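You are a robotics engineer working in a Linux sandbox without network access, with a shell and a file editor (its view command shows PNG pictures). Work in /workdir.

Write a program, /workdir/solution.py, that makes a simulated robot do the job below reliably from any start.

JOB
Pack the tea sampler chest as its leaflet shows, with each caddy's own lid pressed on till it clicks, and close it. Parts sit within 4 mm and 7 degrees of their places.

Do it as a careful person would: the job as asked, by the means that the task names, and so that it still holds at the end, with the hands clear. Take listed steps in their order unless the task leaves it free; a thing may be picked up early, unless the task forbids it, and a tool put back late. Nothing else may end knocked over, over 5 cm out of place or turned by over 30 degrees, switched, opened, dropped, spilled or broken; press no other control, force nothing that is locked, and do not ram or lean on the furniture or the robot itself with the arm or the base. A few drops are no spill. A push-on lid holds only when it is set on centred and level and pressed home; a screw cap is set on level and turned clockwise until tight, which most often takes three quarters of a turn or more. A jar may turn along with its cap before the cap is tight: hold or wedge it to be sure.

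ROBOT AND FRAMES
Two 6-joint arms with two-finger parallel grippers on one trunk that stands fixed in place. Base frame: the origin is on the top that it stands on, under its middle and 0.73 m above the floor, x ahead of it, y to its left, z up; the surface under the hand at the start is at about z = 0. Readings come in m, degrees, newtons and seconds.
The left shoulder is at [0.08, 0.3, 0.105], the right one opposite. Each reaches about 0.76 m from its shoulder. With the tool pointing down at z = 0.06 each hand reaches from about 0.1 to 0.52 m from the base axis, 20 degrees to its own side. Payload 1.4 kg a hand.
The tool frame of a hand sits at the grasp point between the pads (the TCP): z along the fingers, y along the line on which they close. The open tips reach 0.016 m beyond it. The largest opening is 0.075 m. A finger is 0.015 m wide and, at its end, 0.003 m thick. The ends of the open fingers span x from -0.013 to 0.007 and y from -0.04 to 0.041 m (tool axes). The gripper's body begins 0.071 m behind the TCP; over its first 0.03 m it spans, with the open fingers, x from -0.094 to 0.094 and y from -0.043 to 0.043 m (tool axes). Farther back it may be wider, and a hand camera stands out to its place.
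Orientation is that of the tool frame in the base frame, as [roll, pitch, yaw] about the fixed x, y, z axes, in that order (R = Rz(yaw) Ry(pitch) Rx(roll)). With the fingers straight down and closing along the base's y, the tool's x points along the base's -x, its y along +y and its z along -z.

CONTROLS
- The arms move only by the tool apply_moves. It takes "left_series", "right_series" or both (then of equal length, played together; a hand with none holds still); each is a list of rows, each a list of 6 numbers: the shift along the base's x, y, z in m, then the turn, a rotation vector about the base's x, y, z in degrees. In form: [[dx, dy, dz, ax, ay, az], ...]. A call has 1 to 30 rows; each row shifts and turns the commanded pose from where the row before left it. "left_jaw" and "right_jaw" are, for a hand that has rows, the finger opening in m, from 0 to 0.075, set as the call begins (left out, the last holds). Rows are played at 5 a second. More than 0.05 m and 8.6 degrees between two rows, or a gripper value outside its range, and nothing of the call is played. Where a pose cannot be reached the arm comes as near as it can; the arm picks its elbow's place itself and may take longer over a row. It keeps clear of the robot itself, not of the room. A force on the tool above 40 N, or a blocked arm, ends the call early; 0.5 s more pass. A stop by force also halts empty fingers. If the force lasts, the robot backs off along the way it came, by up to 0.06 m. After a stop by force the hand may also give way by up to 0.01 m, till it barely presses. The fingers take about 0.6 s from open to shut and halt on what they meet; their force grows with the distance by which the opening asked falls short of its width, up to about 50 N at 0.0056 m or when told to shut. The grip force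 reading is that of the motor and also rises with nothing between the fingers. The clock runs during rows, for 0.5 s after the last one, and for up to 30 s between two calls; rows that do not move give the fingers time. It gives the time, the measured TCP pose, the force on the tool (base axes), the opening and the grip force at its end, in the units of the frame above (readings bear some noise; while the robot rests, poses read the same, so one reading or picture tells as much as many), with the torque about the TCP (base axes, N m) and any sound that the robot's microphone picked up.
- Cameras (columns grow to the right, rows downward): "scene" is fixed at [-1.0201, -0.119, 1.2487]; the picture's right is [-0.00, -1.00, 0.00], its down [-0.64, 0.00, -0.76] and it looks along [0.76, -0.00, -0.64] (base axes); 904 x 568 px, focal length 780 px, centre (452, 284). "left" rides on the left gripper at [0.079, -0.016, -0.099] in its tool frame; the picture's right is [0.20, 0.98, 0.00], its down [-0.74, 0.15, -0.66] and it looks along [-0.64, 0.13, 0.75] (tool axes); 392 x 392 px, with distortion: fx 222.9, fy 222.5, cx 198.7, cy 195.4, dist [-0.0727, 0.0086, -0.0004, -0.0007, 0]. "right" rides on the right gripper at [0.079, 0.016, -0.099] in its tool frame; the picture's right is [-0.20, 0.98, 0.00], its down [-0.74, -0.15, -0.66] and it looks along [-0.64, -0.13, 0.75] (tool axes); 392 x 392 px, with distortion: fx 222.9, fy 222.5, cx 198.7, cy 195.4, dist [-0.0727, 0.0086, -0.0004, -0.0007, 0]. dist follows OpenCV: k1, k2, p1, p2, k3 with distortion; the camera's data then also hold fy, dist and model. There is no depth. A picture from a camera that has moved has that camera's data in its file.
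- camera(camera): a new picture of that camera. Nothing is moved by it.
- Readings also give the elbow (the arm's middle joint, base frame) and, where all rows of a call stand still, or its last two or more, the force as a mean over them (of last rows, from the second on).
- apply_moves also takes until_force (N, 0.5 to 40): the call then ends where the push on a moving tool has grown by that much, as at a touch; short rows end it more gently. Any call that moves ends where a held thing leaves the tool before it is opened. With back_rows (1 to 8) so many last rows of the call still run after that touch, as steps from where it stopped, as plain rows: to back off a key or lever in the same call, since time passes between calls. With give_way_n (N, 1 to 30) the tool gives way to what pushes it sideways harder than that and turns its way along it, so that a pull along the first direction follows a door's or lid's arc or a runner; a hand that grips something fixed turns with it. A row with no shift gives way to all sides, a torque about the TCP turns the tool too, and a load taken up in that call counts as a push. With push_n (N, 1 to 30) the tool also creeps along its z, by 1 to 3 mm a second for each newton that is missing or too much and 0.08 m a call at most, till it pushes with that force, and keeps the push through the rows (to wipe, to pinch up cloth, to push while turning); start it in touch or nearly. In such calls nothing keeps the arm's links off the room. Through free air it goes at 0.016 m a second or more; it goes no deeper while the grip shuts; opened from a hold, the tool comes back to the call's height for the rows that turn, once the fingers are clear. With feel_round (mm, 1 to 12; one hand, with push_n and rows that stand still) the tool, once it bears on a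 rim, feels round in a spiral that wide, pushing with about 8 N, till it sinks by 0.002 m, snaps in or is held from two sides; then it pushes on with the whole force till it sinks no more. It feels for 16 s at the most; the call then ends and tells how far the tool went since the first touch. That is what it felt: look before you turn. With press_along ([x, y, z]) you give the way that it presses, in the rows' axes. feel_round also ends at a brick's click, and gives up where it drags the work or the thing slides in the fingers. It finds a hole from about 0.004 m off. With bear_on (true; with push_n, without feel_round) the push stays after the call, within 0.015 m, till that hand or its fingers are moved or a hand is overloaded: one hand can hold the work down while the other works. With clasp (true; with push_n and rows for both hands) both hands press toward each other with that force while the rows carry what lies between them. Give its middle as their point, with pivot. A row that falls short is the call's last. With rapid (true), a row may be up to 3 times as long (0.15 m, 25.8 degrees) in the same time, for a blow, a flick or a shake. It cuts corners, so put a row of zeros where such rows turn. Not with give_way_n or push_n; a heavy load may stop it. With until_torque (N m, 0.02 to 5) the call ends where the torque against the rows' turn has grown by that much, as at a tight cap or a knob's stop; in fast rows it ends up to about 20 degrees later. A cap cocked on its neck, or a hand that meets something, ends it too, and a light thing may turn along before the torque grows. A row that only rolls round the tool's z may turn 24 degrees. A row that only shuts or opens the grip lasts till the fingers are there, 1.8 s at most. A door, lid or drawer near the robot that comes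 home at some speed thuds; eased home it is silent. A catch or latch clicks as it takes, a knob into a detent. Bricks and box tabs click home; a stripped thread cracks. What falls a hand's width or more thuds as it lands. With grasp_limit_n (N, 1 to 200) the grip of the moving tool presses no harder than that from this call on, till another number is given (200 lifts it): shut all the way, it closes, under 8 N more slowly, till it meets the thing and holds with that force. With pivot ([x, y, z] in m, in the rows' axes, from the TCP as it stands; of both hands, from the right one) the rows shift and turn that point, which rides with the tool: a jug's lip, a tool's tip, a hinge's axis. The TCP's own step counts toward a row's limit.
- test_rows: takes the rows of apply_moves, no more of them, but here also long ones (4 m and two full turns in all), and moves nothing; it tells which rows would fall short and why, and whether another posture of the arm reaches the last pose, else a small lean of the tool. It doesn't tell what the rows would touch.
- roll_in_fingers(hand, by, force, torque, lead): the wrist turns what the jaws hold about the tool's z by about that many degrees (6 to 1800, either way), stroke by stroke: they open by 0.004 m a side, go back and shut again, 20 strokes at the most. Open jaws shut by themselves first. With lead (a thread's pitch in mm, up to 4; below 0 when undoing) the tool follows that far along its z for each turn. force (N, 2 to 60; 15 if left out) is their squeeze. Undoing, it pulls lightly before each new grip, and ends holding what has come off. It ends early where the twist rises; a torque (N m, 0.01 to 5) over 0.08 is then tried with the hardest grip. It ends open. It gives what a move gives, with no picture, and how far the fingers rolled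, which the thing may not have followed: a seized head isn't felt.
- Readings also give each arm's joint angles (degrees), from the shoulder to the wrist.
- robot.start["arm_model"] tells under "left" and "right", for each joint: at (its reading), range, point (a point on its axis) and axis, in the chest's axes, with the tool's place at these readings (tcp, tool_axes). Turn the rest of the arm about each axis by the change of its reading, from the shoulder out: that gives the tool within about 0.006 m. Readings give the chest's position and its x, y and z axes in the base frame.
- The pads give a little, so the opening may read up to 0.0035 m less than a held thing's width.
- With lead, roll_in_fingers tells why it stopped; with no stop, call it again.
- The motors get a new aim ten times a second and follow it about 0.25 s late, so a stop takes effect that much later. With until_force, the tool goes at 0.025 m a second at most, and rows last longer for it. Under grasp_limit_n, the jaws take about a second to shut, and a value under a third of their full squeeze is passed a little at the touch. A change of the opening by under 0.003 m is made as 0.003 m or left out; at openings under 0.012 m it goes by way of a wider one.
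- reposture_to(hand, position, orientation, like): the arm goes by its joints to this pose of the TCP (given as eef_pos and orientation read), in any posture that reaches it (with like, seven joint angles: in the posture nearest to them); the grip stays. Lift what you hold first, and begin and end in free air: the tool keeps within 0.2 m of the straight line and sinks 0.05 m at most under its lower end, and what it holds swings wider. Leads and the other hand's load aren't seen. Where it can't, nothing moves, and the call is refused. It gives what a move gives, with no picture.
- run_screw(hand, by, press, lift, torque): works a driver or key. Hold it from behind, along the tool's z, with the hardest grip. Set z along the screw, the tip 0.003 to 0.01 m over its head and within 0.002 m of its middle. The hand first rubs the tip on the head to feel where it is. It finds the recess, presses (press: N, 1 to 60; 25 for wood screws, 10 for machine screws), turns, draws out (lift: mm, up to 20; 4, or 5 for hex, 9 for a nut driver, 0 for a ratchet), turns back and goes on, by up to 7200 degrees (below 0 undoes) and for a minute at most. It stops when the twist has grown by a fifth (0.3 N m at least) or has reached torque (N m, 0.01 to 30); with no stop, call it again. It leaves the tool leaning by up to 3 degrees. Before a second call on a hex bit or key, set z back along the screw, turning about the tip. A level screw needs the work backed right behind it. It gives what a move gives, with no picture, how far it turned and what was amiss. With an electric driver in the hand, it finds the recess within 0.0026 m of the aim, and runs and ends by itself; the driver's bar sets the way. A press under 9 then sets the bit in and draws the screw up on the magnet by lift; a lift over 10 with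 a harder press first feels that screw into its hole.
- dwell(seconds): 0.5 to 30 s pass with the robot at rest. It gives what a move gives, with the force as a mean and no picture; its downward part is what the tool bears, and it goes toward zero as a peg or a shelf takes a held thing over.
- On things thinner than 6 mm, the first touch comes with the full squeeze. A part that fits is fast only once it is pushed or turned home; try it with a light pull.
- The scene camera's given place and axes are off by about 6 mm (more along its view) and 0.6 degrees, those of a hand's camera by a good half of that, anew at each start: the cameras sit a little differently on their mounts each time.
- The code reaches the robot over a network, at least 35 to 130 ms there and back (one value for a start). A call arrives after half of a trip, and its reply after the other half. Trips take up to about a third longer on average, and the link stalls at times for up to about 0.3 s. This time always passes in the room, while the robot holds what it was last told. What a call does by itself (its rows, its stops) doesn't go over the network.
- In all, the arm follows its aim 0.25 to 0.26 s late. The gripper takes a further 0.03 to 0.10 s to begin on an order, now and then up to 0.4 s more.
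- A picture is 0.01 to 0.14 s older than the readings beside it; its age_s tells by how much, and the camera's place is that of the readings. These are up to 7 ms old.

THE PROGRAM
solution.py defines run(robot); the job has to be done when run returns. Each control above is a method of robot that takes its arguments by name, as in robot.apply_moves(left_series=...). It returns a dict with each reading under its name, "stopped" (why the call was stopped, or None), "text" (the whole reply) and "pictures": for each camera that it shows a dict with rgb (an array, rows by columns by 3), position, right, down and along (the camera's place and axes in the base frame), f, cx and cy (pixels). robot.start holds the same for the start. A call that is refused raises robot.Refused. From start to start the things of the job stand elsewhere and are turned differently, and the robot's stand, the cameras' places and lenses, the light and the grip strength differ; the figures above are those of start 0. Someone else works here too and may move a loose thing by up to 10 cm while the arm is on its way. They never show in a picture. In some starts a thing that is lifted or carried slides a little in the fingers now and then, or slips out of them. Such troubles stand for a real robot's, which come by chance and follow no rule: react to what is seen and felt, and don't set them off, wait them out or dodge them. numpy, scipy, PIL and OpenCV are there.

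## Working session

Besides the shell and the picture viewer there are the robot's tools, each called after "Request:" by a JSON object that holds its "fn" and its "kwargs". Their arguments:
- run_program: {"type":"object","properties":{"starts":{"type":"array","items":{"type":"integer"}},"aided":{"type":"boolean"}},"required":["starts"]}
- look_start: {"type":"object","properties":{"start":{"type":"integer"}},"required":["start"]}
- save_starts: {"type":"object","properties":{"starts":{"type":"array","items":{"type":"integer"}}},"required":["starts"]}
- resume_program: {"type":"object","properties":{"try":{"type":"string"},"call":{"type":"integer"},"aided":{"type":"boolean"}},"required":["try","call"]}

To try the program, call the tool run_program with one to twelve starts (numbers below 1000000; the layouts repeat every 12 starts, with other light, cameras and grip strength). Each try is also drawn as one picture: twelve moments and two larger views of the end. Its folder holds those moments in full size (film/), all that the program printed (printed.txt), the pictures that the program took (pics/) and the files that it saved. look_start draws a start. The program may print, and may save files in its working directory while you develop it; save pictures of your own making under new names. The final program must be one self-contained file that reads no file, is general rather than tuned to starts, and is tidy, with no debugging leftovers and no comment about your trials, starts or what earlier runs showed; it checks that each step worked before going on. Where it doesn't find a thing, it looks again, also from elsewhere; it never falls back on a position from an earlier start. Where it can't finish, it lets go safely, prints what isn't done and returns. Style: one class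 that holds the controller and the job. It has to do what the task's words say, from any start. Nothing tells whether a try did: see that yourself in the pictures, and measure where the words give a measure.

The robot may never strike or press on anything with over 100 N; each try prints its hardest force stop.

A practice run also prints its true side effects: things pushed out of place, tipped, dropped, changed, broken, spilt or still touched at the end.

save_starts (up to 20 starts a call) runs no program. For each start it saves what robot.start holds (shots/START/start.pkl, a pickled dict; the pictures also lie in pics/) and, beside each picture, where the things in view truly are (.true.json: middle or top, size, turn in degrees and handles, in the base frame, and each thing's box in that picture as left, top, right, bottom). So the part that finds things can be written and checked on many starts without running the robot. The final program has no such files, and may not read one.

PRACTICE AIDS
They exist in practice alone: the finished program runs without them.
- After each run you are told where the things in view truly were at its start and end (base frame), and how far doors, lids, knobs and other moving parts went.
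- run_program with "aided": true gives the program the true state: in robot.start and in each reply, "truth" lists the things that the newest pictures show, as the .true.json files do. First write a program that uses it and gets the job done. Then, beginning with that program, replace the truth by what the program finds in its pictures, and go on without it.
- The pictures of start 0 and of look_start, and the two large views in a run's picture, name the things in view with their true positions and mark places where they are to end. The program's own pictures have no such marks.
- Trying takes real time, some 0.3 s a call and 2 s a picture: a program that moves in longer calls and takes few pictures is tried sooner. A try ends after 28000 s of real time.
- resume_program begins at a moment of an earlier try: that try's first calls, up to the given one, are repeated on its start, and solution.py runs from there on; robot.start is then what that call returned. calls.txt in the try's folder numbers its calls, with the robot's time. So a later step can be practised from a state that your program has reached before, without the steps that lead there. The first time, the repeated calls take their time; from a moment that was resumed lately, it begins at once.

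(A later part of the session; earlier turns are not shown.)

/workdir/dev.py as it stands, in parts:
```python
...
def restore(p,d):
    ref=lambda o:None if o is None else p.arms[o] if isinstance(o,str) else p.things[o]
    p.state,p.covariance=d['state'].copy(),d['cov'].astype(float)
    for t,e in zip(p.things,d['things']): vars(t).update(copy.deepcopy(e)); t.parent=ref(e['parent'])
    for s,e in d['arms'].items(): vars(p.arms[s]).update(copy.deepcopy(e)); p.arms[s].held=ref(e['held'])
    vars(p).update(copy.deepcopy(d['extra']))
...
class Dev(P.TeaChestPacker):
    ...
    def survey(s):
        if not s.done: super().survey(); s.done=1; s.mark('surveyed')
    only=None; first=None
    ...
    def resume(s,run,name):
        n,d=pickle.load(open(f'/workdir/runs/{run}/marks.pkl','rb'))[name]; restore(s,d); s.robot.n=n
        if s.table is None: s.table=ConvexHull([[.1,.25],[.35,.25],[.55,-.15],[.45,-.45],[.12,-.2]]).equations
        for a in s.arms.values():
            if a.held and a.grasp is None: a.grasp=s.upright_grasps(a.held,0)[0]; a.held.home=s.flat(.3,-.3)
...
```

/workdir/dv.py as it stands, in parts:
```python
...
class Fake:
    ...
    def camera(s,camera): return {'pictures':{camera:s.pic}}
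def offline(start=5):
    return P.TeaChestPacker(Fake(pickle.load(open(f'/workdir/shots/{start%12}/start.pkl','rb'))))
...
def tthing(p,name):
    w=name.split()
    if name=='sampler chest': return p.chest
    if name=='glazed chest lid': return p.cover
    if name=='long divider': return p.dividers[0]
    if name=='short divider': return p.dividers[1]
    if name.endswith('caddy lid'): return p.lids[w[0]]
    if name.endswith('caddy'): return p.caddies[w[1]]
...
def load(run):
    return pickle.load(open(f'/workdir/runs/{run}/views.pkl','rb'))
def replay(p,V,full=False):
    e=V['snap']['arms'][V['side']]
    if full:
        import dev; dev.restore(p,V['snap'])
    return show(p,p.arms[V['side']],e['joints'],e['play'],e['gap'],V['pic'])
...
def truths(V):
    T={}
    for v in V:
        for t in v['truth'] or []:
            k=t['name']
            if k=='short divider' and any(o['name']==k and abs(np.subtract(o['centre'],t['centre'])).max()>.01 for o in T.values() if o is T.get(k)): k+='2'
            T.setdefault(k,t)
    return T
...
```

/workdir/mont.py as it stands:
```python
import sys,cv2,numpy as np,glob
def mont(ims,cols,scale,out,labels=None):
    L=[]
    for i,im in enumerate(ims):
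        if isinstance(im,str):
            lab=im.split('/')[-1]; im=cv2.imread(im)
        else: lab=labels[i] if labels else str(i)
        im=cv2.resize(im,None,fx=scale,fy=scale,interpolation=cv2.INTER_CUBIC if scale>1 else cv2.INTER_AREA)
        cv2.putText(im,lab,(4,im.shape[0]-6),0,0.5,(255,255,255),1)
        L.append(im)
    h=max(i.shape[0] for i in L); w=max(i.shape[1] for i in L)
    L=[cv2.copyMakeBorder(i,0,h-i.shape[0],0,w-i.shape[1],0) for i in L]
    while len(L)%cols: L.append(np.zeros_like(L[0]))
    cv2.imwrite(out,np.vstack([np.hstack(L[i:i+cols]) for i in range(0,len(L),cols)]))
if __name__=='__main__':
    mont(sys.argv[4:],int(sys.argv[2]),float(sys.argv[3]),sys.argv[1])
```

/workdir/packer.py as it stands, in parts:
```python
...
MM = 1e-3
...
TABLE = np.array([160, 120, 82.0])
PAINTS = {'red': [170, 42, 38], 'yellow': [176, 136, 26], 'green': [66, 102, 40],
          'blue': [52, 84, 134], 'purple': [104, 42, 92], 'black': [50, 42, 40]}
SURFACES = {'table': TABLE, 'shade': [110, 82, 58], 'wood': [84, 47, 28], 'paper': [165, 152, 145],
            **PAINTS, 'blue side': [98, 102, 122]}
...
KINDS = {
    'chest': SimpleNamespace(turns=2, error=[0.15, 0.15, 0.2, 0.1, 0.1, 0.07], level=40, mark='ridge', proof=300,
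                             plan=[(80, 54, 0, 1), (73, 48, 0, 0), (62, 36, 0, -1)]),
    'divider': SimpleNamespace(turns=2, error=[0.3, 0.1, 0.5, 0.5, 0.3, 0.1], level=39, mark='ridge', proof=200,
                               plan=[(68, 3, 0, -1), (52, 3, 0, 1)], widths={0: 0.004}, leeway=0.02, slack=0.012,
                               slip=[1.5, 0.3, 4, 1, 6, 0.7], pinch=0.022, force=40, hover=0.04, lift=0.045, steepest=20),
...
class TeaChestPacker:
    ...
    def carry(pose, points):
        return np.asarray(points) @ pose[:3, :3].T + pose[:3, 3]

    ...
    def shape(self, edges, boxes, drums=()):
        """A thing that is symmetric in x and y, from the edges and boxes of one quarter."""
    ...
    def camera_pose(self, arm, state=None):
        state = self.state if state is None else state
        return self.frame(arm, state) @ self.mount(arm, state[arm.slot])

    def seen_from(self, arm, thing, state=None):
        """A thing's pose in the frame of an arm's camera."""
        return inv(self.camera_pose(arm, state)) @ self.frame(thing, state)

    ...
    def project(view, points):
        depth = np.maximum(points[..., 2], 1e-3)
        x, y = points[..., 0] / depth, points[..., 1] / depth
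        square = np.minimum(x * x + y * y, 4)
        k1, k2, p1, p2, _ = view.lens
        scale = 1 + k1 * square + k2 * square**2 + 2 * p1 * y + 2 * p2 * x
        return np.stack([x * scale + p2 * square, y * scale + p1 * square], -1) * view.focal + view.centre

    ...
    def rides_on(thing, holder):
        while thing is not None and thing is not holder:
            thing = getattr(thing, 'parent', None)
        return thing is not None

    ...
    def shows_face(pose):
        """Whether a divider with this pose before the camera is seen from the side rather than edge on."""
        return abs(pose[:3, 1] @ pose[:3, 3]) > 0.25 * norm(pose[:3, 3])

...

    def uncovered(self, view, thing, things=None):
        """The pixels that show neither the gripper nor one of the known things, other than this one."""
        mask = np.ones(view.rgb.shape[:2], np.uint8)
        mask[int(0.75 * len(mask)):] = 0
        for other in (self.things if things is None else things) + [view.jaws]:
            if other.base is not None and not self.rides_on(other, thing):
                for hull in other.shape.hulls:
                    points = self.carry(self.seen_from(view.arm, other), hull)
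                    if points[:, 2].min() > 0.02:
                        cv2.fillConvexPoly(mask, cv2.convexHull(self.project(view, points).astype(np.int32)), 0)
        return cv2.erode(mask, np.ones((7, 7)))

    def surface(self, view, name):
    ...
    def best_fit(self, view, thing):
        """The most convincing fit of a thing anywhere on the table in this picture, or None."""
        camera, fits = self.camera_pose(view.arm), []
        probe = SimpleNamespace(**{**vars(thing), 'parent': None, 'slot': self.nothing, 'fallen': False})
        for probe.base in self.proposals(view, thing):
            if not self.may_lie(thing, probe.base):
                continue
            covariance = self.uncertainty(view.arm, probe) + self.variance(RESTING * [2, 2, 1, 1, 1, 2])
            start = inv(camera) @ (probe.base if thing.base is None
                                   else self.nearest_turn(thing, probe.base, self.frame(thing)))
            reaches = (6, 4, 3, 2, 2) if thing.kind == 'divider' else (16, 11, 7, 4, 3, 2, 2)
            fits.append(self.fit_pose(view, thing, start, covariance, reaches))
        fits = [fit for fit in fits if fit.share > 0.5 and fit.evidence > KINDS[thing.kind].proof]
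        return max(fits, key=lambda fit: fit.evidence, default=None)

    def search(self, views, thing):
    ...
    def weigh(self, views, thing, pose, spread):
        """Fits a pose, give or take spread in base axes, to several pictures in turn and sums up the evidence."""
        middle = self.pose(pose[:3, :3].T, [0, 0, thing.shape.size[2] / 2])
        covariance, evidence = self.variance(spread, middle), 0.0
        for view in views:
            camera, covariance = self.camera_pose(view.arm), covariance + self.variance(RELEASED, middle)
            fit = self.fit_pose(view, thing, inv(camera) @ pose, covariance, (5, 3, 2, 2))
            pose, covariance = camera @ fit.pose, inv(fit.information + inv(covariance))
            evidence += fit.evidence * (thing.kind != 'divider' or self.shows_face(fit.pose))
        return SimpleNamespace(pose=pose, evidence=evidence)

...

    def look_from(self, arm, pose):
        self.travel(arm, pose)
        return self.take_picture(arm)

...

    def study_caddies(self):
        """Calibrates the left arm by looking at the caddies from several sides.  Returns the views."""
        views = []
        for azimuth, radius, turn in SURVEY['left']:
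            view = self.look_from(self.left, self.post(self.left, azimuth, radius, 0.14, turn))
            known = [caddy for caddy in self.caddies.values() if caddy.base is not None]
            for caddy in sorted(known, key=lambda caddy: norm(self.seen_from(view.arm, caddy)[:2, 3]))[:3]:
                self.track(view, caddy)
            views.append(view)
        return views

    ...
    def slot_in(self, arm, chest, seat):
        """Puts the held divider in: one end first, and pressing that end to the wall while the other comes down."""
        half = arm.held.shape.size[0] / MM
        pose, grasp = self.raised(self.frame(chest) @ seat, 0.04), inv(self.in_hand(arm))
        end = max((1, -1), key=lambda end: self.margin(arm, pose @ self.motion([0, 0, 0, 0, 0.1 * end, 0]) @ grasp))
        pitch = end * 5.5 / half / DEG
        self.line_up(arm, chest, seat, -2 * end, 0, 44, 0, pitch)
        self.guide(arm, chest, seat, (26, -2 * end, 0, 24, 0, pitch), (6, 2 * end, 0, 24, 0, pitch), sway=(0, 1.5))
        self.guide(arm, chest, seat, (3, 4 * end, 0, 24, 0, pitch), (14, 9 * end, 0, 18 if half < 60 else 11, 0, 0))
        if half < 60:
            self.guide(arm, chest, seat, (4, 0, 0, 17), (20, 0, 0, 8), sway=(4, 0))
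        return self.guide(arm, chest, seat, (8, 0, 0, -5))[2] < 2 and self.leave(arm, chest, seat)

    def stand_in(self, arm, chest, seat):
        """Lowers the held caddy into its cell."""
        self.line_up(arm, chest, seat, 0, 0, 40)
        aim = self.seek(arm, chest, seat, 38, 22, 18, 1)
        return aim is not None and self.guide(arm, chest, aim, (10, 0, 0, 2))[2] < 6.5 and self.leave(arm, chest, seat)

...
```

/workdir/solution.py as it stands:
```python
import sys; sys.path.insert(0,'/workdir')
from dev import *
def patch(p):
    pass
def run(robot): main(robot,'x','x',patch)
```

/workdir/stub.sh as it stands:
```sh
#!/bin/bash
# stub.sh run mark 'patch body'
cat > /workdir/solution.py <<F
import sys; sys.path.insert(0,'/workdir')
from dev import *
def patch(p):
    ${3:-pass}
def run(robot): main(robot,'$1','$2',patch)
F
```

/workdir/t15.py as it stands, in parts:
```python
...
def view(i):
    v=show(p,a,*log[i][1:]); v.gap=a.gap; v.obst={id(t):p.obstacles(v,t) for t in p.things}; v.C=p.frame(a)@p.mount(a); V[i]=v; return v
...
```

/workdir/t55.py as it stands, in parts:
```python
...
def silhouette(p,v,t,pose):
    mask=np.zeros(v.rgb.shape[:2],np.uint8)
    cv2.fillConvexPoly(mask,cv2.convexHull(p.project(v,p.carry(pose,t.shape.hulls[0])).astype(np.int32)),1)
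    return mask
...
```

```bash
cd /workdir && python - <<'E'
s=open('packer.py').read()
def rep(a,b,n=1):
    global s
    assert s.count(a)==n,(a,s.count(a)); s=s.replace(a,b)
rep('''    def uncovered(self, view, thing, things=None):
        """The pixels that show neither the gripper nor one of the known things, other than this one."""
        mask = np.ones(view.rgb.shape[:2], np.uint8)
        mask[int(0.75 * len(mask)):] = 0
        for other in (self.things if things is None else things) + [view.jaws]:
            if other.base is not None and not self.rides_on(other, thing):
                for hull in other.shape.hulls:
                    points = self.carry(self.seen_from(view.arm, other), hull)
                    if points[:, 2].min() > 0.02:
                        cv2.fillConvexPoly(mask, cv2.convexHull(self.project(view, points).astype(np.int32)), 0)
        return cv2.erode(mask, np.ones((7, 7)))
''','''    def silhouette(self, view, thing, pose):
        """The pixels that a thing covers at a pose before the camera."""
        mask = np.zeros(view.rgb.shape[:2], np.uint8)
        for hull in thing.shape.hulls:
            points = self.carry(pose, hull)
            if points[:, 2].min() > 0.02:
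                cv2.fillConvexPoly(mask, cv2.convexHull(self.project(view, points).astype(np.int32)), 1)
        return mask

    def uncovered(self, view, thing, things=None):
        """The pixels that show neither the gripper nor one of the known things, other than this one."""
        mask = np.ones(view.rgb.shape[:2], np.uint8)
        mask[int(0.75 * len(mask)):] = 0
        for other in (self.things if things is None else things) + [view.jaws]:
            if other.base is not None and not self.rides_on(other, thing):
                mask &= 1 - self.silhouette(view, other, self.seen_from(view.arm, other))
        return cv2.erode(mask, np.ones((7, 7)))

    def has_colour(self, view, thing, pose):
        """Whether a caddy or lid at a pose before the camera shows its own paint.  Sheen is white, and left out."""
        if KINDS[thing.kind].mark:
            return True
        mask = cv2.erode(self.silhouette(view, thing, pose), np.ones((3, 3))) & self.uncovered(view, thing, [])
        seen = (view.rgb[mask > 0] + 10) / np.exp(view.cast + view.cast.mean() * 0.65 / 0.35) - 10
        known = np.array([*PAINTS.values(), TABLE]) * np.array([0.6] * 5 + [1, 1.2])[:, None]
        tints = (seen[:, None] - known) / SURFACES['paper']
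        votes = np.bincount(norm(tints - tints[..., 1:2], axis=2).argmin(1), minlength=7)[:6] * ([1] * 5 + [0.22])
        return list(PAINTS)[votes.argmax()] == thing.colour
''')
rep("""        fits = [fit for fit in fits if fit.share > 0.5 and fit.evidence > KINDS[thing.kind].proof]
""","""        fits = [fit for fit in fits if fit.share > 0.5 and fit.evidence > KINDS[thing.kind].proof
                and self.has_colour(view, thing, fit.pose)]
""")
rep("""            evidence += fit.evidence * (thing.kind != 'divider' or self.shows_face(fit.pose))
""","""            telling = self.shows_face(fit.pose) if thing.kind == 'divider' else self.has_colour(view, thing, fit.pose)
            evidence += fit.evidence if telling else min(fit.evidence, 0) * (thing.kind != 'divider')
""")
open('packer.py','w').write(s)
E
cat t46.py; cat > t59.py <<'E'
# offline survey search on recorded views: identity errors and misses
from dv import *
import dev,glob,sys
for run in sorted(sum((glob.glob('runs/'+a) for a in sys.argv[1:]),[])):
    V=load(run[5:]); M=pickle.load(open(run+'/marks.pkl','rb')); p=offline(0); T=truths(V[:24]); s=M['surveyed'][1]
    W=[w for w in V if w['n']<=M['surveyed'][0] and (w['by'][-3] in('survey','study_caddies')) and 'look_from' in w['by']]
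    vs=[replay(p,w,True) for w in W]; dev.restore(p,s); out=[]
    for t in p.things[4:16]:
        c=[x for x in T.values() if tthing(p,x['name']) is t]; t.true=np.array(c[0]['centre'][:2]) if c else None
    for t in p.things[4:16]: t.base0=t.base; t.base=None
    for t in p.things[4:16]:
        good=bad=0
        for v in vs:
            f=p.best_fit(v,t)
            if f:
                xy=(p.camera_pose(v.arm)@f.pose)[:2,3]; ref=t.true if t.true is not None else t.base0[:2,3]
                if norm(xy-ref)<.03: good+=1
                else: bad+=1; out.append('[%s e%.0f at %s]'%(t.name,f.evidence,(xy/MM).round()))
        out.append(str(good))
        if t.kind=='caddy': t.base=t.base0
    print(run[5:],' '.join(out))
E
time python t59.py '028*'
```

```text
from dv import *
import sys,time
cases=[]
for st in (12,15,17,19):
    V=load(f'022_start{st}')
    cases+=[(st,V,i,v['drop']) for i,v in enumerate(V) if 'drop' in v]
cases+=[(44,load('021_start44'),41,5),(30,load('020_start30'),32,9)]
ims=[];labs=[]
for st,V,i,k in cases:
    p=offline(0); t=p.things[k]
    if t.kind!=sys.argv[1] or len(sys.argv)>2 and f'{st}:{i}' not in sys.argv[2:]: continue
    replay(p,V[i+2],True); vs=[replay(p,V[i+j]) for j in range(3)]; t.fallen=True
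    if (st,i) in((15,23),(15,27)):
        u=p.dividers[0]; u.fallen=True; p.attach(u,None,LD,RESTING)
    if t.base is None or hasattr(t.parent,'joints'): print('nobase'); p.attach(t,None,p.flat(.3,0),TUMBLED)
    p.covariance[t.slot,t.slot]=p.variance(TUMBLED)
    t0=time.time(); ok=p.rummage(vs,t); E=p.frame(t); mid=p.carry(E,[0,0,t.shape.size[2]/2])
    c=[x for j in range(3) for x in V[i+j]['truth'] if x['name'].replace('small ','').replace('caddy lid','lid')==t.name]
    x=min(c,key=lambda x:norm(x['centre']-mid)) if c else None
    print(f'{st}:{i}',t.name,ok,'%.0fs'%(time.time()-t0),t.fallen,'tilt',round(np.arccos(E[2,2])/DEG),x and x['tilt'],'err',x and ((mid-x['centre'])*1e3).round(),flush=True)
    if (st,i)==(15,19): LD=E
    ims.append(overlay(p,vs[0],[(t,None)],1.5,crop=65 if t.kind!='lid' else 35)); labs.append(f'{st}:{i}')
mont(ims,7,1,f'v/{sys.argv[1]}.png',labs)
028_start50 6 6 2 5 7 2 3 4 2 4 3 3
028_start51 8 6 5 2 8 4 2 2 2 4 4 5
028_start52 3 6 3 3 3 1 5 3 2 2 3 4
028_start53 8 5 5 4 5 3 3 3 4 4 5 3
028_start54 7 7 4 2 3 4 5 3 2 5 2 3
028_start55 5 9 5 4 3 1 5 3 2 2 2 6
028_start56 7 6 5 4 6 1 4 3 2 4 4 5
028_start60 3 7 2 2 3 4 3 2 6 2 3 [black lid e107 at [ 336. -181.]] [black lid e95 at [ 337. -183.]] [black lid e112 at [ 338. -183.]] [black lid e51 at [ 337. -184.]] [black lid e266 at [ 336. -183.]] [black lid e84 at [ 338. -187.]] [black lid e120 at [ 337. -189.]] 0
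real	5m11.858s
user	5m9.899s
sys	0m1.890s
```

```bash
cd /workdir && (python t46.py lid > o1.txt 2>&1 &) ; python t46.py caddy; sleep 20; cat o1.txt; awk '/took green caddy /{f=1} /done 9/{f=0} f' runs/028_start53/dev.txt | cut -c1-130 | head -70
```

```text
12:39 yellow caddy True 33s True tilt 8 8 err [6. 2. 0.]
12:44 blue caddy True 37s True tilt 0 0 err [ 6.  2. -2.]
12:49 black caddy True 32s True tilt 100 100 err [6. 3. 1.]
15:32 black caddy True 36s True tilt 90 90 err [-9.  5. -0.]
15:37 yellow caddy True 36s True tilt 99 99 err [-8.  4.  0.]
15:42 blue caddy True 33s True tilt 180 180 err [-6.  5. -0.]
17:32 yellow caddy True 39s True tilt 90 90 err [-12.  -2.  -0.]
17:38 black caddy False 33s True tilt 0 153 err [ 20.  51. -19.]
17:43 purple caddy True 32s True tilt 0 0 err [-13.  -4.  -2.]
19:35 black caddy True 37s True tilt 90 90 err [-3.  5. -0.]
19:40 yellow caddy True 37s True tilt 51 50 err [-1.  7. -1.]
19:45 blue caddy True 36s True tilt 49 49 err [-2.  5.  1.]
44:41 yellow caddy True 38s True tilt 59 58 err [-4.  5. -0.]
30:32 black caddy True 37s True tilt 90 90 err [ 6.  4. -0.]
12:54 red lid True 8s True tilt 148 148 err [ 9.  1. -2.]
12:59 purple lid True 5s True tilt 180 180 err [ 8.  3. -0.]
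12:64 blue lid False 2s True tilt 0 90 err [-259.  340.  -13.]
15:47 red lid True 6s True tilt 149 149 err [-4.  3. -1.]
15:52 purple lid True 5s True tilt 0 0 err [-5.  4. -0.]
15:57 green lid True 6s True tilt 0 0 err [-6.  2. -0.]
15:62 blue lid True 7s True tilt 0 0 err [-5.  4. -0.]
17:48 red lid True 7s True tilt 180 180 err [-19.  -7.  -0.]
17:53 purple lid True 6s True tilt 180 180 err [-17.  -6.  -0.]
17:58 yellow lid True 6s True tilt 0 0 err [-15.  -6.  -0.]
17:63 black lid True 7s True tilt 0 None err None
19:50 green lid True 6s True tilt 19 23 err [ 0.  5. -1.]
19:55 blue lid True 8s True tilt 94 90 err [2. 7. 0.]
19:60 red lid True 5s True tilt 180 180 err [ 0.  8. -0.]
19:65 black lid True 7s True tilt 0 None err None
== took green caddy call 467 t 949 real 2170 {'camera': 158, 'apply_moves': 1837}
   v120 track green caddy True n115 s0.80 e528 [ 0.   0.2 -0.4 -0.  -0.  -0. ]
   #470 to [-0. -0. -4.] -> [ 0.2 -0.   0.2  0.1 -0.1 -0.2] F [ 0.5 -0.4  6. ]
   #472 jaw 48 -> 48.0 0.1
   v121 track green caddy True n134 s0.80 e462 [ 0.1  0.7 -0.   0.   0.  -0.1]
  take right green caddy w44 o66 score 29 lean 0
   v122 track green caddy True n140 s0.83 e552 [ 0.2 -0.4  0.1  0.   0.  -0. ]
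   v123 track green caddy True n130 s0.78 e603 [-0.3  0.   0.   0.1  0.   0.1]
   #481 jaw 0 -> 43.2 38.4
== took green caddy+ call 482 t 975 real 2217 {'camera': 162, 'apply_moves': 1879}
   v124 track green caddy True n119 s0.86 e629 [-0.5  0.3  0.3  0.3  0.3  0. ]
   v124 track chest True n309 s0.74 e1219 [ 0.9 -0.2  0.3 -0.1 -0.  -0.1]
   #485 to [ 0.  0. 40.] -> [-0.6 -0.3 38.6  0.2  0.2 -0.2] F [-0.6  0.5 -0.4]
   v125 track green caddy True n117 s0.83 e604 [-0.1  0.1  0.1  0.1  0.1  0. ]
   v125 track chest True n270 s0.74 e1224 [ 0.2 -0.  -0.  -0.   0.  -0. ]
   #487 to [ 0.  0. 26.] -> [ 0.6  0.8 23.7 -0.  -0.1 -0.2] F [-0.1 -0.8 -0.9]
   #488 to [ 0.  0. 22.] -> [-0.8  0.3 20.1 -0.  -0.   0. ] F [-0.1  0.9  0.8]
   #489 to [0. 0. 2.] -> [ 0.1  0.   7.4 -0.2 -0.3 -0.1] F [2.2 0.6 6.8]
   v126 track green caddy True n117 s0.84 e610 [ 0.1  0.1  0.   0.1 -0.1  0.1]
   v126 track chest True n312 s0.72 e1181 [-0.1 -0.5 -0.  -0.1  0.  -0. ]
   #493 to [ 0.  0. 40.] -> [-0.8  0.6 40.3 -0.1 -0.1 -0.2] F [-0.3 -0.7  0.3]
   v127 track green caddy True n119 s0.85 e608 [-0.   0.   0.1  0.   0.   0.1]
   v127 track chest True n278 s0.73 e1282 [ 0.3  0.3  0.2 -0.   0.1  0. ]
   #495 to [ 0.  0. 40.] -> [ 0.1  0.7 39.5  0.3  0.4  0.1] F [-0.8 -0.2 -0.4]
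   #496 to [ 0.  0. 26.] -> [ 0.4  0.7 25.4  0.1  0.  -0.2] F [ 2.4 -0.4  0.2]
   #497 to [ 0.  0. 22.] -> [ 0.1 -0.4 21.6 -0.1 -0.3  0.1] F [ 0.4 -0.1  0.1]
   #498 to [0. 0. 2.] -> [-0.3 -0.   7.2 -0.1 -0.4 -0.1] F [-0.3 -0.5  5.3]
  put_away green caddy
   v128 track green caddy True n104 s0.73 e452 [ 0.2 -0.2 -0.1 -0.2 -0.2 -0.1]
   #502 to [ 0. -0. -4.] -> [ 0.8 -0.6  0.4 -0.1 -0.3  0.3] F [1.1 0.4 3.7]
   #504 jaw 48 -> 48.3 0.1
   v129 track green caddy True n124 s0.85 e515 [ 0.3 -0.7  0.1 -0.   0.   0. ]
  take right green caddy w44 o66 score 29 lean 0
   v130 track green caddy True n144 s1.00 e616 [-0.2 -0.2 -0.1  0.   0.   0. ]
   v131 track green caddy True n136 s0.82 e671 [-0.   0.3  0.   0.1  0.   0.2]
   #512 jaw 0 -> 43.5 39.4
== took green caddy++ call 513 t 1028 real 2337 {'camera': 172, 'apply_moves': 1988}
   v132 track green caddy True n118 s0.85 e602 [0.1 0.3 0.3 0.3 0.1 0.1]
   v132 track chest True n314 s0.76 e1254 [ 0.5  0.   0.3 -0.1 -0.  -0.1]
   #516 to [ 0.  0. 40.] -> [-0.4  0.2 40.4  0.2  0.  -0.2] F [ 1.4 -0.2  0.7]
   v133 track green caddy True n118 s0.83 e592 [-0.   0.1  0.1  0.1  0.1  0.1]
   v133 track chest True n277 s0.74 e1213 [ 0.1  0.2 -0.2  0.   0.  -0.1]
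   #518 to [ 0.  0. 26.] -> [ 1.3  1.  25.9  0.1 -0.1 -0.3] F [ 1.9  0.  -0.2]
   #519 to [ 0.  0. 22.] -> [-0.7  0.7 19.8  0.   0.2  0.1] F [-0.3 -1.3 -0.5]
   #520 to [0. 0. 2.] -> [ 0.1  0.8  4.   0.  -0.  -0.1] F [1.  0.9 3.2]
   #522 jaw 48 -> 48.5 0.0
   v134 track chest True n306 s0.78 e1318 [-1.  -0.3  0.7 -0.2  0.4  0.2]
   v134 track green caddy True n63 s0.77 e193 [-0.2 -0.  -0.1 -0.   0.1 -0.3]
```

```bash
cd /workdir && sed -i 's/(10, 0, 0, 2))\[2\] < 6.5/(10, 0, 0, 2))[2] < 10/' packer.py && ./stub.sh 028_start53 surveyed "p.only=p.dividers"
```

```text
(no output)
```

Request:
{"fn": "resume_program", "kwargs": {"try": "028_start53", "call": 48, "aided": true}}

```text
start 53: the program ran to its end; ended at 260 s after 72 calls; force stops 0; side effects: none; picture: runs/029_start53/film.png
truly, at the start (base frame, m): sampler chest middle [0.337, -0.238, 0.02], turned -54.0 degrees; long divider middle [0.177, -0.116, 0.022], turned -62.0 degrees; short divider middle [0.119, -0.148, 0.022], turned -62.0 degrees; short divider middle [0.148, -0.132, 0.022], turned -62.0 degrees; small red caddy middle [0.281, 0.021, 0.028], turned -49.0 degrees; small yellow caddy middle [0.259, -0.084, 0.028], turned -42.0 degrees; small green caddy middle [0.248, 0.142, 0.028], turned -60.0 degrees; small blue caddy middle [0.164, 0.076, 0.028], turned -27.0 degrees; small purple caddy middle [0.359, -0.104, 0.028], turned -47.0 degrees; small black caddy middle [0.222, -0.028, 0.028], turned -36.0 degrees; glazed chest lid middle [0.573, -0.334, 0.033], turned -52.0 degrees; red caddy lid middle [0.404, -0.515, 0.007], turned -78.0 degrees; yellow caddy lid middle [0.538, -0.476, 0.007], turned -51.0 degrees; green caddy lid middle [0.344, -0.425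, 0.007], turned -62.0 degrees; blue caddy lid middle [0.479, -0.404, 0.007], turned -53.0 degrees; purple caddy lid middle [0.44, -0.45, 0.007], turned -52.0 degrees
truly, at the end (base frame, m): sampler chest middle [0.334, -0.233, 0.02], turned -54.0 degrees; long divider middle [0.334, -0.233, 0.023], turned 126.0 degrees; short divider middle [0.349, -0.254, 0.023], turned -144.0 degrees; short divider middle [0.319, -0.213, 0.023], turned -144.0 degrees; small red caddy middle [0.281, 0.021, 0.028], turned -49.0 degrees; small yellow caddy middle [0.259, -0.084, 0.028], turned -42.0 degrees; small green caddy middle [0.248, 0.142, 0.028], turned -60.0 degrees; small blue caddy middle [0.164, 0.076, 0.028], turned -27.0 degrees; small purple caddy middle [0.359, -0.104, 0.028], turned -47.0 degrees; small black caddy middle [0.222, -0.028, 0.028], turned -36.0 degrees; glazed chest lid middle [0.573, -0.334, 0.033], turned -52.0 degrees; red caddy lid middle [0.404, -0.515, 0.007], turned -78.0 degrees; yellow caddy lid middle [0.538, -0.476, 0.007], turned -51.0 degrees; green caddy lid middle [0.344, -0.425, 0.007], turned -62.0 degrees; blue caddy lid middle [0.479, -0.404, 0.007], turned -53.0 degrees; purple caddy lid middle [0.44, -0.45, 0.007], turned -52.0 degrees
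Not packed: red caddy, yellow caddy, green caddy, blue caddy, purple caddy, black caddy, red lid, yellow lid, green lid, blue lid, purple lid, black lid, chest lid.
done 3
```

```bash
cd /workdir; grep -v "track\|jaw" runs/029*/dev.txt | cut -c1-130 | head -60
```

```text
  take right long divider w4 o24 score 39 lean 0
== took long divider call 55 t 116 real 24 {'apply_moves': 21, 'camera': 3}
   #59 to [-2.  0. 44.  0.  4.] -> [-1.8 -0.1 44.5 -0.1  3.9 -0.2] F [1.9 0.2 0. ]
   #61 to [-2.  0. 44.  0.  4.] -> [-0.9  0.7 42.2  0.2  4.3  0.1] F [0.1 0.3 0.7]
   #62 to [-2.  0. 44.  0.  4.] -> [-1.9  0.4 43.7  0.4  4.2  0. ] F [-0.5 -0.3 -1.6]
   #64 to [ 2.  0. 24.  0.  4.] -> [ 1.8 -0.1 25.4 -0.4  3.9  0.1] F [ 1.9 -0.2  0.8]
   #65 to [ 9.  0. 11.  0.  0.] -> [ 6.9 -0.3 10.4 -0.1  0.5  0.2] F [ 0.  -0.5  0.7]
   #66 to [ 0.  0. -5.] -> [ 4.4  0.4  4.  -0.4 -0.6  0.2] F [-1.9  2.5  7.1]
   #70 to [-2.  0. 44.  0.  4.] -> [-2.2 -0.1 44.3 -0.2  3.6 -0.1] F [ 0.3 -0.4 -0.6]
   #72 to [-2.  0. 44.  0.  4.] -> [-2.   0.1 45.4  0.1  3.9 -0.2] F [ 2.5 -1.2  0.1]
   #74 to [ 2.  0. 24.  0.  4.] -> [ 0.6  0.3 23.9 -0.1  4.3 -0. ] F [ 1.3 -0.7  0.4]
   #75 to [ 9.  0. 11.  0.  0.] -> [5.9 0.6 9.5 0.4 1.  0.2] F [0.  0.4 0.7]
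   #76 to [ 0.  0. -5.] -> [ 4.3  1.   1.1 -0.2 -1.   0.6] F [-0.5 -0.9  4.8]
== done 1 call 80 t 167 real 144 {'apply_moves': 133, 'camera': 9}
  take right short divider w4 o24 score 33 lean 5
== took short divider call 87 t 182 real 165 {'apply_moves': 153, 'camera': 11}
   #90 to [-2.   0.  44.   0.   6.1] -> [-1.5  0.2 44.   0.   5.8  0. ] F [ 1.6  0.9 -0.2]
   #93 to [ 2.   0.  24.   0.   6.1] -> [ 0.5  0.2 24.8  0.2  6.6  0. ] F [0.5 1.5 0.2]
   #94 to [ 9.  0. 18.  0.  0.] -> [ 3.1  1.  17.7 -0.2  1.4 -0.2] F [-1.  -0.5  0.5]
   #95 to [0. 0. 8.] -> [-1.7  1.8  7.7 -0.1 -0.1  0.1] F [ 3.6  1.1 -0.2]
   #96 to [ 0.  0. -5.] -> [-0.7  0.9 -1.9 -0.  -0.   0. ] F [0.  0.  5.4]
== done 2 call 100 t 213 real 238 {'apply_moves': 219, 'camera': 16}
  take right short divider w4 o24 score 34 lean 5
== took short divider+ call 106 t 225 real 257 {'apply_moves': 236, 'camera': 17}
   #109 to [-2.   0.  44.   0.   6.1] -> [-1.6 -0.5 44.5  0.3  6.2 -0. ] F [ 1.   0.5 -0.5]
   #112 to [ 2.   0.  24.   0.   6.1] -> [ 0.5  0.5 23.6  0.1  6.4 -0.2] F [1.9 0.5 1. ]
   #113 to [ 9.  0. 18.  0.  0.] -> [ 2.8  0.1 16.5 -0.4  1.3 -0.2] F [-0.5 -0.8 -0.9]
   #114 to [0. 0. 8.] -> [-1.4  1.1  6.3 -0.1 -0.  -0.1] F [ 1.3 -0.1  0.3]
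   #115 to [ 0.  0. -5.] -> [-0.1  0.4 -1.8 -0.1  0.2 -0.1] F [1.4 0.3 6.6]
== done 3 call 119 t 257 real 330 {'apply_moves': 304, 'camera': 22}
```

```bash
cd /workdir && sed -i 's/(8, 0, 0, -5))\[2\] < 2 and/(8, 0, 0, -5))[2] < 5 and/' packer.py && grep -n "(8, 0, 0, -5)" packer.py && ./stub.sh x x
```

```text
1504:        return self.guide(arm, chest, seat, (8, 0, 0, -5))[2] < 5 and self.leave(arm, chest, seat)
```

Request:
{"fn": "run_program", "kwargs": {"starts": [72,57,58,59,61,64,66,68], "aided": true}}

```text
start 72: the program ran to its end; ended at 735 s after 390 calls; force stops 0; side effects: none; picture: runs/030_start72/film.png
truly, at the start (base frame, m): sampler chest middle [0.371, -0.062, 0.02], turned -41.0 degrees; long divider middle [0.165, -0.124, 0.022], turned -34.0 degrees; short divider middle [0.129, -0.179, 0.022], turned -34.0 degrees; short divider middle [0.147, -0.152, 0.022], turned -34.0 degrees; small red caddy middle [0.266, 0.162, 0.028], turned -49.0 degrees; small yellow caddy middle [0.19, -0.031, 0.028], turned -11.0 degrees; small green caddy middle [0.294, 0.274, 0.028], turned -24.0 degrees; small blue caddy middle [0.111, 0.056, 0.028], turned -30.0 degrees; small purple caddy middle [0.352, 0.111, 0.028], turned -18.0 degrees; small black caddy middle [0.198, 0.104, 0.028], turned -68.0 degrees; glazed chest lid middle [0.554, -0.183, 0.033], turned -46.0 degrees; red caddy lid middle [0.345, -0.343, 0.007], turned -75.0 degrees; yellow caddy lid middle [0.483, -0.359, 0.007], turned -24.0 degrees; green caddy lid middle [0.387, -0.244, 0.007], turned -30.0 degrees; blue caddy lid middle [0.495, -0.269, 0.007], turned -34.0 degrees; purple caddy lid middle [0.42, -0.307, 0.007], turned -62.0 degrees
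truly, at the end (base frame, m): sampler chest middle [0.363, -0.058, 0.02], turned -42.0 degrees; long divider middle [0.362, -0.058, 0.023], turned 138.0 degrees; short divider middle [0.382, -0.075, 0.023], turned -132.0 degrees; short divider middle [0.343, -0.041, 0.023], turned -132.0 degrees; small red caddy middle [0.342, -0.003, 0.034], turned -42.0 degrees; small yellow caddy middle [0.381, -0.039, 0.034], turned -42.0 degrees; small green caddy middle [0.418, -0.073, 0.034], turned -42.0 degrees; small blue caddy middle [0.307, -0.043, 0.034], turned 139.0 degrees; small purple caddy middle [0.345, -0.077, 0.034], turned -42.0 degrees; small black caddy middle [0.384, -0.11, 0.034], turned -131.0 degrees; glazed chest lid middle [0.362, -0.058, 0.063], turned -41.0 degrees; red caddy lid middle [0.342, -0.003, 0.059], turned -132.0 degrees; yellow caddy lid middle [0.381, -0.039, 0.059], turned 84.0 degrees; green caddy lid middle [0.418, -0.073, 0.059], turned -11.0 degrees; blue caddy lid middle [0.307, -0.043, 0.059], turned 35.0 degrees; purple caddy lid middle [0.345, -0.077, 0.059], turned -28.0 degrees
The chest is packed and closed.
done 16

start 57: the program ran to its end; ended at 716 s after 387 calls; force stops 0; side effects: none; picture: runs/030_start57/film.png
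truly, at the start (base frame, m): sampler chest middle [0.37, -0.219, 0.02], turned -58.0 degrees; long divider middle [0.166, -0.12, 0.022], turned -52.0 degrees; short divider middle [0.114, -0.161, 0.022], turned -52.0 degrees; short divider middle [0.14, -0.14, 0.022], turned -52.0 degrees; small red caddy middle [0.3, 0.069, 0.028], turned -63.0 degrees; small yellow caddy middle [0.446, -0.063, 0.028], turned -69.0 degrees; small green caddy middle [0.257, 0.142, 0.028], turned -18.0 degrees; small purple caddy middle [0.26, -0.073, 0.028], turned -44.0 degrees; small black caddy middle [0.357, -0.019, 0.028], turned -75.0 degrees; glazed chest lid middle [0.625, -0.29, 0.033], turned -42.0 degrees; red caddy lid middle [0.4, -0.459, 0.007], turned -44.0 degrees; yellow caddy lid middle [0.53, -0.448, 0.007], turned -57.0 degrees; green caddy lid middle [0.303, -0.379, 0.007], turned -52.0 degrees; blue caddy lid middle [0.553, -0.371, 0.007], turned -39.0 degrees; purple caddy lid middle [0.441, -0.411, 0.007], turned -25.0 degrees; black caddy lid middle [0.475, -0.306, 0.007], turned -46.0 degrees
truly, at the end (base frame, m): sampler chest middle [0.365, -0.215, 0.02], turned -58.0 degrees; short divider middle [0.379, -0.237, 0.023], turned -148.0 degrees; short divider middle [0.352, -0.193, 0.023], turned -148.0 degrees; small red caddy middle [0.358, -0.159, 0.034], turned -58.0 degrees; small yellow caddy middle [0.385, -0.201, 0.034], turned -149.0 degrees; small green caddy middle [0.413, -0.245, 0.034], turned -148.0 degrees; small blue caddy middle [0.316, -0.187, 0.034], turned -148.0 degrees; small purple caddy middle [0.343, -0.229, 0.034], turned -58.0 degrees; small black caddy middle [0.369, -0.272, 0.034], turned -58.0 degrees; glazed chest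 lid middle [0.365, -0.216, 0.063], turned -58.0 degrees; red caddy lid middle [0.358, -0.159, 0.059], turned 18.0 degrees; yellow caddy lid middle [0.385, -0.201, 0.059], turned 78.0 degrees; green caddy lid middle [0.413, -0.245, 0.059], turned -20.0 degrees; blue caddy lid middle [0.316, -0.187, 0.059], turned 95.0 degrees; purple caddy lid middle [0.343, -0.229, 0.059], turned 6.0 degrees; black caddy lid middle [0.369, -0.272, 0.059], turned 75.0 degrees
The chest is packed and closed.
done 16

start 58: the program ran to its end; ended at 541 s after 242 calls; force stops 0; side effects: none; picture: runs/030_start58/film.png
truly, at the start (base frame, m): sampler chest middle [0.334, -0.206, 0.02], turned -37.0 degrees; long divider middle [0.115, -0.113, 0.022], turned -33.0 degrees; short divider middle [0.079, -0.168, 0.022], turned -33.0 degrees; short divider middle [0.097, -0.14, 0.022], turned -33.0 degrees; small red caddy middle [0.258, 0.002, 0.028], turned -45.0 degrees; small yellow caddy middle [0.244, -0.098, 0.028], turned -66.0 degrees; small green caddy middle [0.206, 0.069, 0.028], turned -54.0 degrees; small blue caddy middle [0.162, 0.012, 0.028], turned -48.0 degrees; small purple caddy middle [0.305, -0.04, 0.028], turned -51.0 degrees; small black caddy middle [0.205, -0.035, 0.028], turned -45.0 degrees; glazed chest lid middle [0.574, -0.344, 0.033], turned -46.0 degrees; red caddy lid middle [0.358, -0.537, 0.007], turned -62.0 degrees; yellow caddy lid middle [0.515, -0.488, 0.007], turned -6.0 degrees; green caddy lid middle [0.305, -0.345, 0.007], turned -73.0 degrees; blue caddy lid middle [0.362, -0.42, 0.007], turned -32.0 degrees; purple caddy lid middle [0.393, -0.479, 0.007], turned -31.0 degrees
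truly, at the end (base frame, m): sampler chest middle [0.286, -0.244, 0.02], turned -43.0 degrees; long divider middle [0.286, -0.244, 0.023], turned 137.0 degrees; short divider middle [0.305, -0.261, 0.023], turned -133.0 degrees; short divider middle [0.268, -0.227, 0.023], turned -133.0 degrees; small red caddy middle [0.267, -0.19, 0.034], turned -44.0 degrees; small yellow caddy middle [0.304, -0.225, 0.034], turned -43.0 degrees; small green caddy middle [0.212, 0.073, 0.022], turned 159.0 degrees; small blue caddy middle [0.231, -0.227, 0.034], turned -43.0 degrees; small purple caddy middle [0.27, -0.263, 0.034], turned -133.0 degrees; small black caddy middle [0.307, -0.298, 0.034], turned -133.0 degrees; glazed chest lid middle [0.529, -0.421, 0.033], turned -15.0 degrees; red caddy lid middle [0.358, -0.537, 0.007], turned -62.0 degrees; yellow caddy lid middle [0.512, -0.498, 0.007], turned -9.0 degrees; green caddy lid middle [0.291, -0.358, 0.007], turned -66.0 degrees; blue caddy lid middle [0.362, -0.42, 0.007], turned -32.0 degrees; purple caddy lid middle [0.393, -0.479, 0.007], turned -31.0 degrees
Trouble: the green caddy slipped out of the fingers.
Trouble: locate limit.
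FAILED

start 59: the program ran to its end; ended at 757 s after 401 calls; force stops 0; side effects: none; picture: runs/030_start59/film.png
truly, at the start (base frame, m): sampler chest middle [0.36, -0.123, 0.02], turned -35.0 degrees; long divider middle [0.11, -0.107, 0.022], turned -33.0 degrees; short divider middle [0.074, -0.162, 0.022], turned -33.0 degrees; short divider middle [0.092, -0.134, 0.022], turned -33.0 degrees; small red caddy middle [0.294, 0.142, 0.028], turned -40.0 degrees; small yellow caddy middle [0.242, -0.045, 0.028], turned -62.0 degrees; small green caddy middle [0.206, 0.165, 0.028], turned -37.0 degrees; small blue caddy middle [0.254, 0.084, 0.028], turned -19.0 degrees; small purple caddy middle [0.296, 0.023, 0.028], turned -39.0 degrees; small black caddy middle [0.184, 0.02, 0.028], turned -73.0 degrees; glazed chest lid middle [0.556, -0.233, 0.033], turned -46.0 degrees; red caddy lid middle [0.386, -0.476, 0.007], turned -10.0 degrees; yellow caddy lid middle [0.524, -0.401, 0.007], turned -42.0 degrees; green caddy lid middle [0.365, -0.292, 0.007], turned -20.0 degrees; blue caddy lid middle [0.49, -0.317, 0.007], turned -30.0 degrees; purple caddy lid middle [0.404, -0.379, 0.007], turned -71.0 degrees
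truly, at the end (base frame, m): sampler chest middle [0.356, -0.125, 0.02], turned -36.0 degrees; long divider middle [0.356, -0.126, 0.023], turned 144.0 degrees; short divider middle [0.336, -0.111, 0.023], turned -126.0 degrees; small red caddy middle [0.329, -0.076, 0.034], turned -36.0 degrees; small yellow caddy middle [0.373, -0.105, 0.034], turned -36.0 degrees; small green caddy middle [0.412, -0.133, 0.034], turned 144.0 degrees; small purple caddy middle [0.342, -0.147, 0.034], turned -126.0 degrees; small black caddy middle [0.382, -0.177, 0.034], turned -126.0 degrees; glazed chest lid middle [0.356, -0.125, 0.063], turned -36.0 degrees; red caddy lid middle [0.329, -0.076, 0.059], turned 58.0 degrees; yellow caddy lid middle [0.373, -0.105, 0.059], turned -63.0 degrees; green caddy lid middle [0.412, -0.133, 0.059], turned 20.0 degrees; blue caddy lid middle [0.3, -0.117, 0.059], turned 115.0 degrees; purple caddy lid middle [0.342, -0.147, 0.059], turned -17.0 degrees; black caddy lid middle [0.382, -0.177, 0.059], turned -42.0 degrees; tall water glass middle [-0.057, 0.226, 0.044], turned -45.0 degrees
The chest is packed and closed.
done 16

start 61: the program ran to its end; ended at 769 s after 414 calls; force stops 0; side effects: none; picture: runs/030_start61/film.png
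truly, at the start (base frame, m): sampler chest middle [0.338, -0.225, 0.02], turned -34.0 degrees; long divider middle [0.135, -0.098, 0.022], turned -20.0 degrees; short divider middle [0.113, -0.16, 0.022], turned -20.0 degrees; short divider middle [0.124, -0.129, 0.022], turned -20.0 degrees; small red caddy middle [0.283, 0.019, 0.028], turned -53.0 degrees; small yellow caddy middle [0.266, -0.093, 0.028], turned -12.0 degrees; small green caddy middle [0.262, 0.113, 0.028], turned -23.0 degrees; small blue caddy middle [0.163, 0.075, 0.028], turned -67.0 degrees; small purple caddy middle [0.403, -0.096, 0.028], turned -25.0 degrees; small black caddy middle [0.207, -0.018, 0.028], turned -30.0 degrees; glazed chest lid middle [0.577, -0.327, 0.033], turned -47.0 degrees; red caddy lid middle [0.386, -0.559, 0.007], turned -17.0 degrees; yellow caddy lid middle [0.483, -0.501, 0.007], turned -23.0 degrees; green caddy lid middle [0.308, -0.437, 0.007], turned -20.0 degrees; blue caddy lid middle [0.472, -0.397, 0.007], turned -53.0 degrees; purple caddy lid middle [0.402, -0.464, 0.007], turned -52.0 degrees
truly, at the end (base frame, m): sampler chest middle [0.336, -0.221, 0.02], turned -33.0 degrees; short divider middle [0.314, -0.207, 0.023], turned -123.0 degrees; small red caddy middle [0.307, -0.172, 0.034], turned -123.0 degrees; small yellow caddy middle [0.35, -0.199, 0.034], turned -33.0 degrees; small green caddy middle [0.395, -0.227, 0.034], turned 147.0 degrees; small blue caddy middle [0.278, -0.214, 0.034], turned -33.0 degrees; small purple caddy middle [0.321, -0.241, 0.034], turned -34.0 degrees; small black caddy middle [0.363, -0.271, 0.034], turned -123.0 degrees; glazed chest lid middle [0.336, -0.22, 0.063], turned -33.0 degrees;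 red caddy lid middle [0.307, -0.172, 0.059], turned 71.0 degrees; yellow caddy lid middle [0.35, -0.199, 0.059], turned -55.0 degrees; green caddy lid middle [0.395, -0.227, 0.059], turned 23.0 degrees; blue caddy lid middle [0.278, -0.214, 0.059], turned 50.0 degrees; purple caddy lid middle [0.321, -0.241, 0.059], turned -22.0 degrees; black caddy lid middle [0.363, -0.271, 0.059], turned -42.0 degrees; divider rack middle [0.124, -0.129, 0.007], turned -19.0 degrees
The chest is packed and closed.
done 16

start 64: the program ran to its end; ended at 783 s after 427 calls; force stops 0; side effects: none; picture: runs/030_start64/film.png
truly, at the start (base frame, m): sampler chest middle [0.36, -0.16, 0.02], turned -57.0 degrees; long divider middle [0.185, -0.161, 0.022], turned -43.0 degrees; short divider middle [0.14, -0.209, 0.022], turned -43.0 degrees; short divider middle [0.162, -0.185, 0.022], turned -43.0 degrees; small red caddy middle [0.297, 0.146, 0.028], turned -41.0 degrees; small yellow caddy middle [0.223, -0.093, 0.028], turned -45.0 degrees; small green caddy middle [0.194, 0.147, 0.028], turned -50.0 degrees; small blue caddy middle [0.114, 0.112, 0.028], turned -52.0 degrees; small purple caddy middle [0.389, -0.019, 0.028], turned -48.0 degrees; small black caddy middle [0.197, 0.058, 0.028], turned -42.0 degrees; glazed chest lid middle [0.592, -0.275, 0.033], turned -51.0 degrees; red caddy lid middle [0.459, -0.449, 0.007], turned -18.0 degrees; yellow caddy lid middle [0.528, -0.404, 0.007], turned -57.0 degrees; green caddy lid middle [0.286, -0.353, 0.007], turned -33.0 degrees; blue caddy lid middle [0.397, -0.327, 0.007], turned -38.0 degrees; purple caddy lid middle [0.351, -0.447, 0.007], turned -36.0 degrees
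truly, at the end (base frame, m): sampler chest middle [0.355, -0.157, 0.02], turned -57.0 degrees; long divider middle [0.355, -0.157, 0.023], turned -57.0 degrees; short divider middle [0.341, -0.135, 0.023], turned 33.0 degrees; short divider middle [0.369, -0.179, 0.023], turned 33.0 degrees; small red caddy middle [0.347, -0.101, 0.034], turned -147.0 degrees; small yellow caddy middle [0.378, -0.144, 0.034], turned 123.0 degrees; small green caddy middle [0.404, -0.187, 0.034], turned -57.0 degrees; small blue caddy middle [0.305, -0.129, 0.034], turned -148.0 degrees; glazed chest lid middle [0.356, -0.157, 0.063], turned -57.0 degrees; red caddy lid middle [0.347, -0.101, 0.059], turned 46.0 degrees; yellow caddy lid middle [0.378, -0.144, 0.059], turned 80.0 degrees; green caddy lid middle [0.404, -0.187, 0.059], turned 0.0 degrees; blue caddy lid middle [0.305, -0.129, 0.059], turned 13.0 degrees; purple caddy lid middle [0.333, -0.169, 0.059], turned 13.0 degrees; black caddy lid middle [0.359, -0.214, 0.059], turned 55.0 degrees; divider rack middle [0.161, -0.186, 0.007], turned -43.0 degrees
The chest is packed and closed.
done 16

start 66: the program ran to its end; ended at 698 s after 391 calls; force stops 0; side effects: none; picture: runs/030_start66/film.png
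truly, at the start (base frame, m): sampler chest middle [0.376, -0.215, 0.02], turned -59.0 degrees; long divider middle [0.171, -0.104, 0.022], turned -37.0 degrees; short divider middle [0.131, -0.156, 0.022], turned -37.0 degrees; short divider middle [0.151, -0.13, 0.022], turned -37.0 degrees; small red caddy middle [0.309, 0.057, 0.028], turned -38.0 degrees; small yellow caddy middle [0.295, -0.054, 0.028], turned -37.0 degrees; small green caddy middle [0.236, 0.158, 0.028], turned -44.0 degrees; small blue caddy middle [0.133, 0.036, 0.028], turned -12.0 degrees; small purple caddy middle [0.428, -0.055, 0.028], turned -46.0 degrees; small black caddy middle [0.204, -0.003, 0.028], turned -70.0 degrees; glazed chest lid middle [0.623, -0.298, 0.033], turned -50.0 degrees; red caddy lid middle [0.439, -0.485, 0.007], turned -9.0 degrees; yellow caddy lid middle [0.53, -0.503, 0.007], turned -33.0 degrees; green caddy lid middle [0.28, -0.373, 0.007], turned -59.0 degrees; blue caddy lid middle [0.413, -0.383, 0.007], turned -55.0 degrees; purple caddy lid middle [0.549, -0.396, 0.007], turned -19.0 degrees
truly, at the end (base frame, m): sampler chest middle [0.372, -0.215, 0.02], turned -59.0 degrees; short divider middle [0.385, -0.236, 0.023], turned -149.0 degrees; short divider middle [0.359, -0.193, 0.023], turned -149.0 degrees; small red caddy middle [0.366, -0.158, 0.034], turned -58.0 degrees; small yellow caddy middle [0.393, -0.2, 0.034], turned -58.0 degrees; small green caddy middle [0.421, -0.244, 0.034], turned -58.0 degrees; small black caddy middle [0.376, -0.271, 0.034], turned -59.0 degrees; glazed chest lid middle [0.372, -0.214, 0.063], turned -58.0 degrees; red caddy lid middle [0.366, -0.158, 0.059], turned 69.0 degrees; yellow caddy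 lid middle [0.393, -0.2, 0.059], turned -1.0 degrees; green caddy lid middle [0.421, -0.244, 0.059], turned -86.0 degrees; blue caddy lid middle [0.323, -0.183, 0.059], turned -24.0 degrees; purple caddy lid middle [0.349, -0.228, 0.059], turned -16.0 degrees; black caddy lid middle [0.376, -0.271, 0.059], turned -74.0 degrees; tall water glass middle [-0.021, 0.191, 0.044], turned -45.0 degrees; divider rack middle [0.15, -0.132, 0.007], turned -37.0 degrees
Trouble: the chest lid slipped out of the fingers.
The chest is packed and closed.
done 16

start 68: the program ran to its end; ended at 866 s after 450 calls; force stops 0; side effects: none; picture: runs/030_start68/film.png
truly, at the start (base frame, m): sampler chest middle [0.372, -0.207, 0.02], turned -72.0 degrees; long divider middle [0.135, -0.078, 0.022], turned -44.0 degrees; short divider middle [0.089, -0.125, 0.022], turned -44.0 degrees; short divider middle [0.112, -0.102, 0.022], turned -44.0 degrees; small red caddy middle [0.249, 0.021, 0.028], turned -52.0 degrees; small yellow caddy middle [0.25, -0.085, 0.028], turned -65.0 degrees; small green caddy middle [0.287, 0.113, 0.028], turned -46.0 degrees; small blue caddy middle [0.192, 0.094, 0.028], turned -40.0 degrees; small purple caddy middle [0.321, -0.05, 0.028], turned -28.0 degrees; small black caddy middle [0.164, -0.029, 0.028], turned -48.0 degrees; glazed chest lid middle [0.575, -0.342, 0.033], turned -46.0 degrees; red caddy lid middle [0.353, -0.484, 0.007], turned -37.0 degrees; yellow caddy lid middle [0.549, -0.48, 0.007], turned -44.0 degrees; green caddy lid middle [0.293, -0.403, 0.007], turned -51.0 degrees; blue caddy lid middle [0.495, -0.403, 0.007], turned -37.0 degrees; purple caddy lid middle [0.462, -0.471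, 0.007], turned -61.0 degrees
truly, at the end (base frame, m): sampler chest middle [0.369, -0.205, 0.02], turned -72.0 degrees; long divider middle [0.369, -0.205, 0.023], turned -72.0 degrees; short divider middle [0.376, -0.229, 0.023], turned -162.0 degrees; small red caddy middle [0.377, -0.147, 0.034], turned -72.0 degrees; small yellow caddy middle [0.391, -0.196, 0.034], turned 18.0 degrees; small green caddy middle [0.408, -0.247, 0.034], turned -72.0 degrees; small blue caddy middle [0.33, -0.164, 0.034], turned -163.0 degrees; small purple caddy middle [0.343, -0.213, 0.034], turned 18.0 degrees; glazed chest lid middle [0.368, -0.204, 0.063], turned -72.0 degrees; red caddy lid middle [0.377, -0.147, 0.059], turned 26.0 degrees; yellow caddy lid middle [0.391, -0.196, 0.059], turned -42.0 degrees; green caddy lid middle [0.408, -0.247, 0.059], turned -33.0 degrees; blue caddy lid middle [0.33, -0.164, 0.059], turned 114.0 degrees; purple caddy lid middle [0.343, -0.213, 0.059], turned -59.0 degrees; black caddy lid middle [0.36, -0.26, 0.059], turned -21.0 degrees; tall water glass middle [-0.057, 0.156, 0.044], turned -45.0 degrees
Trouble: the green caddy slipped out of the fingers.
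Trouble: the chest lid slipped out of the fingers.
The chest is packed and closed.
done 16
```

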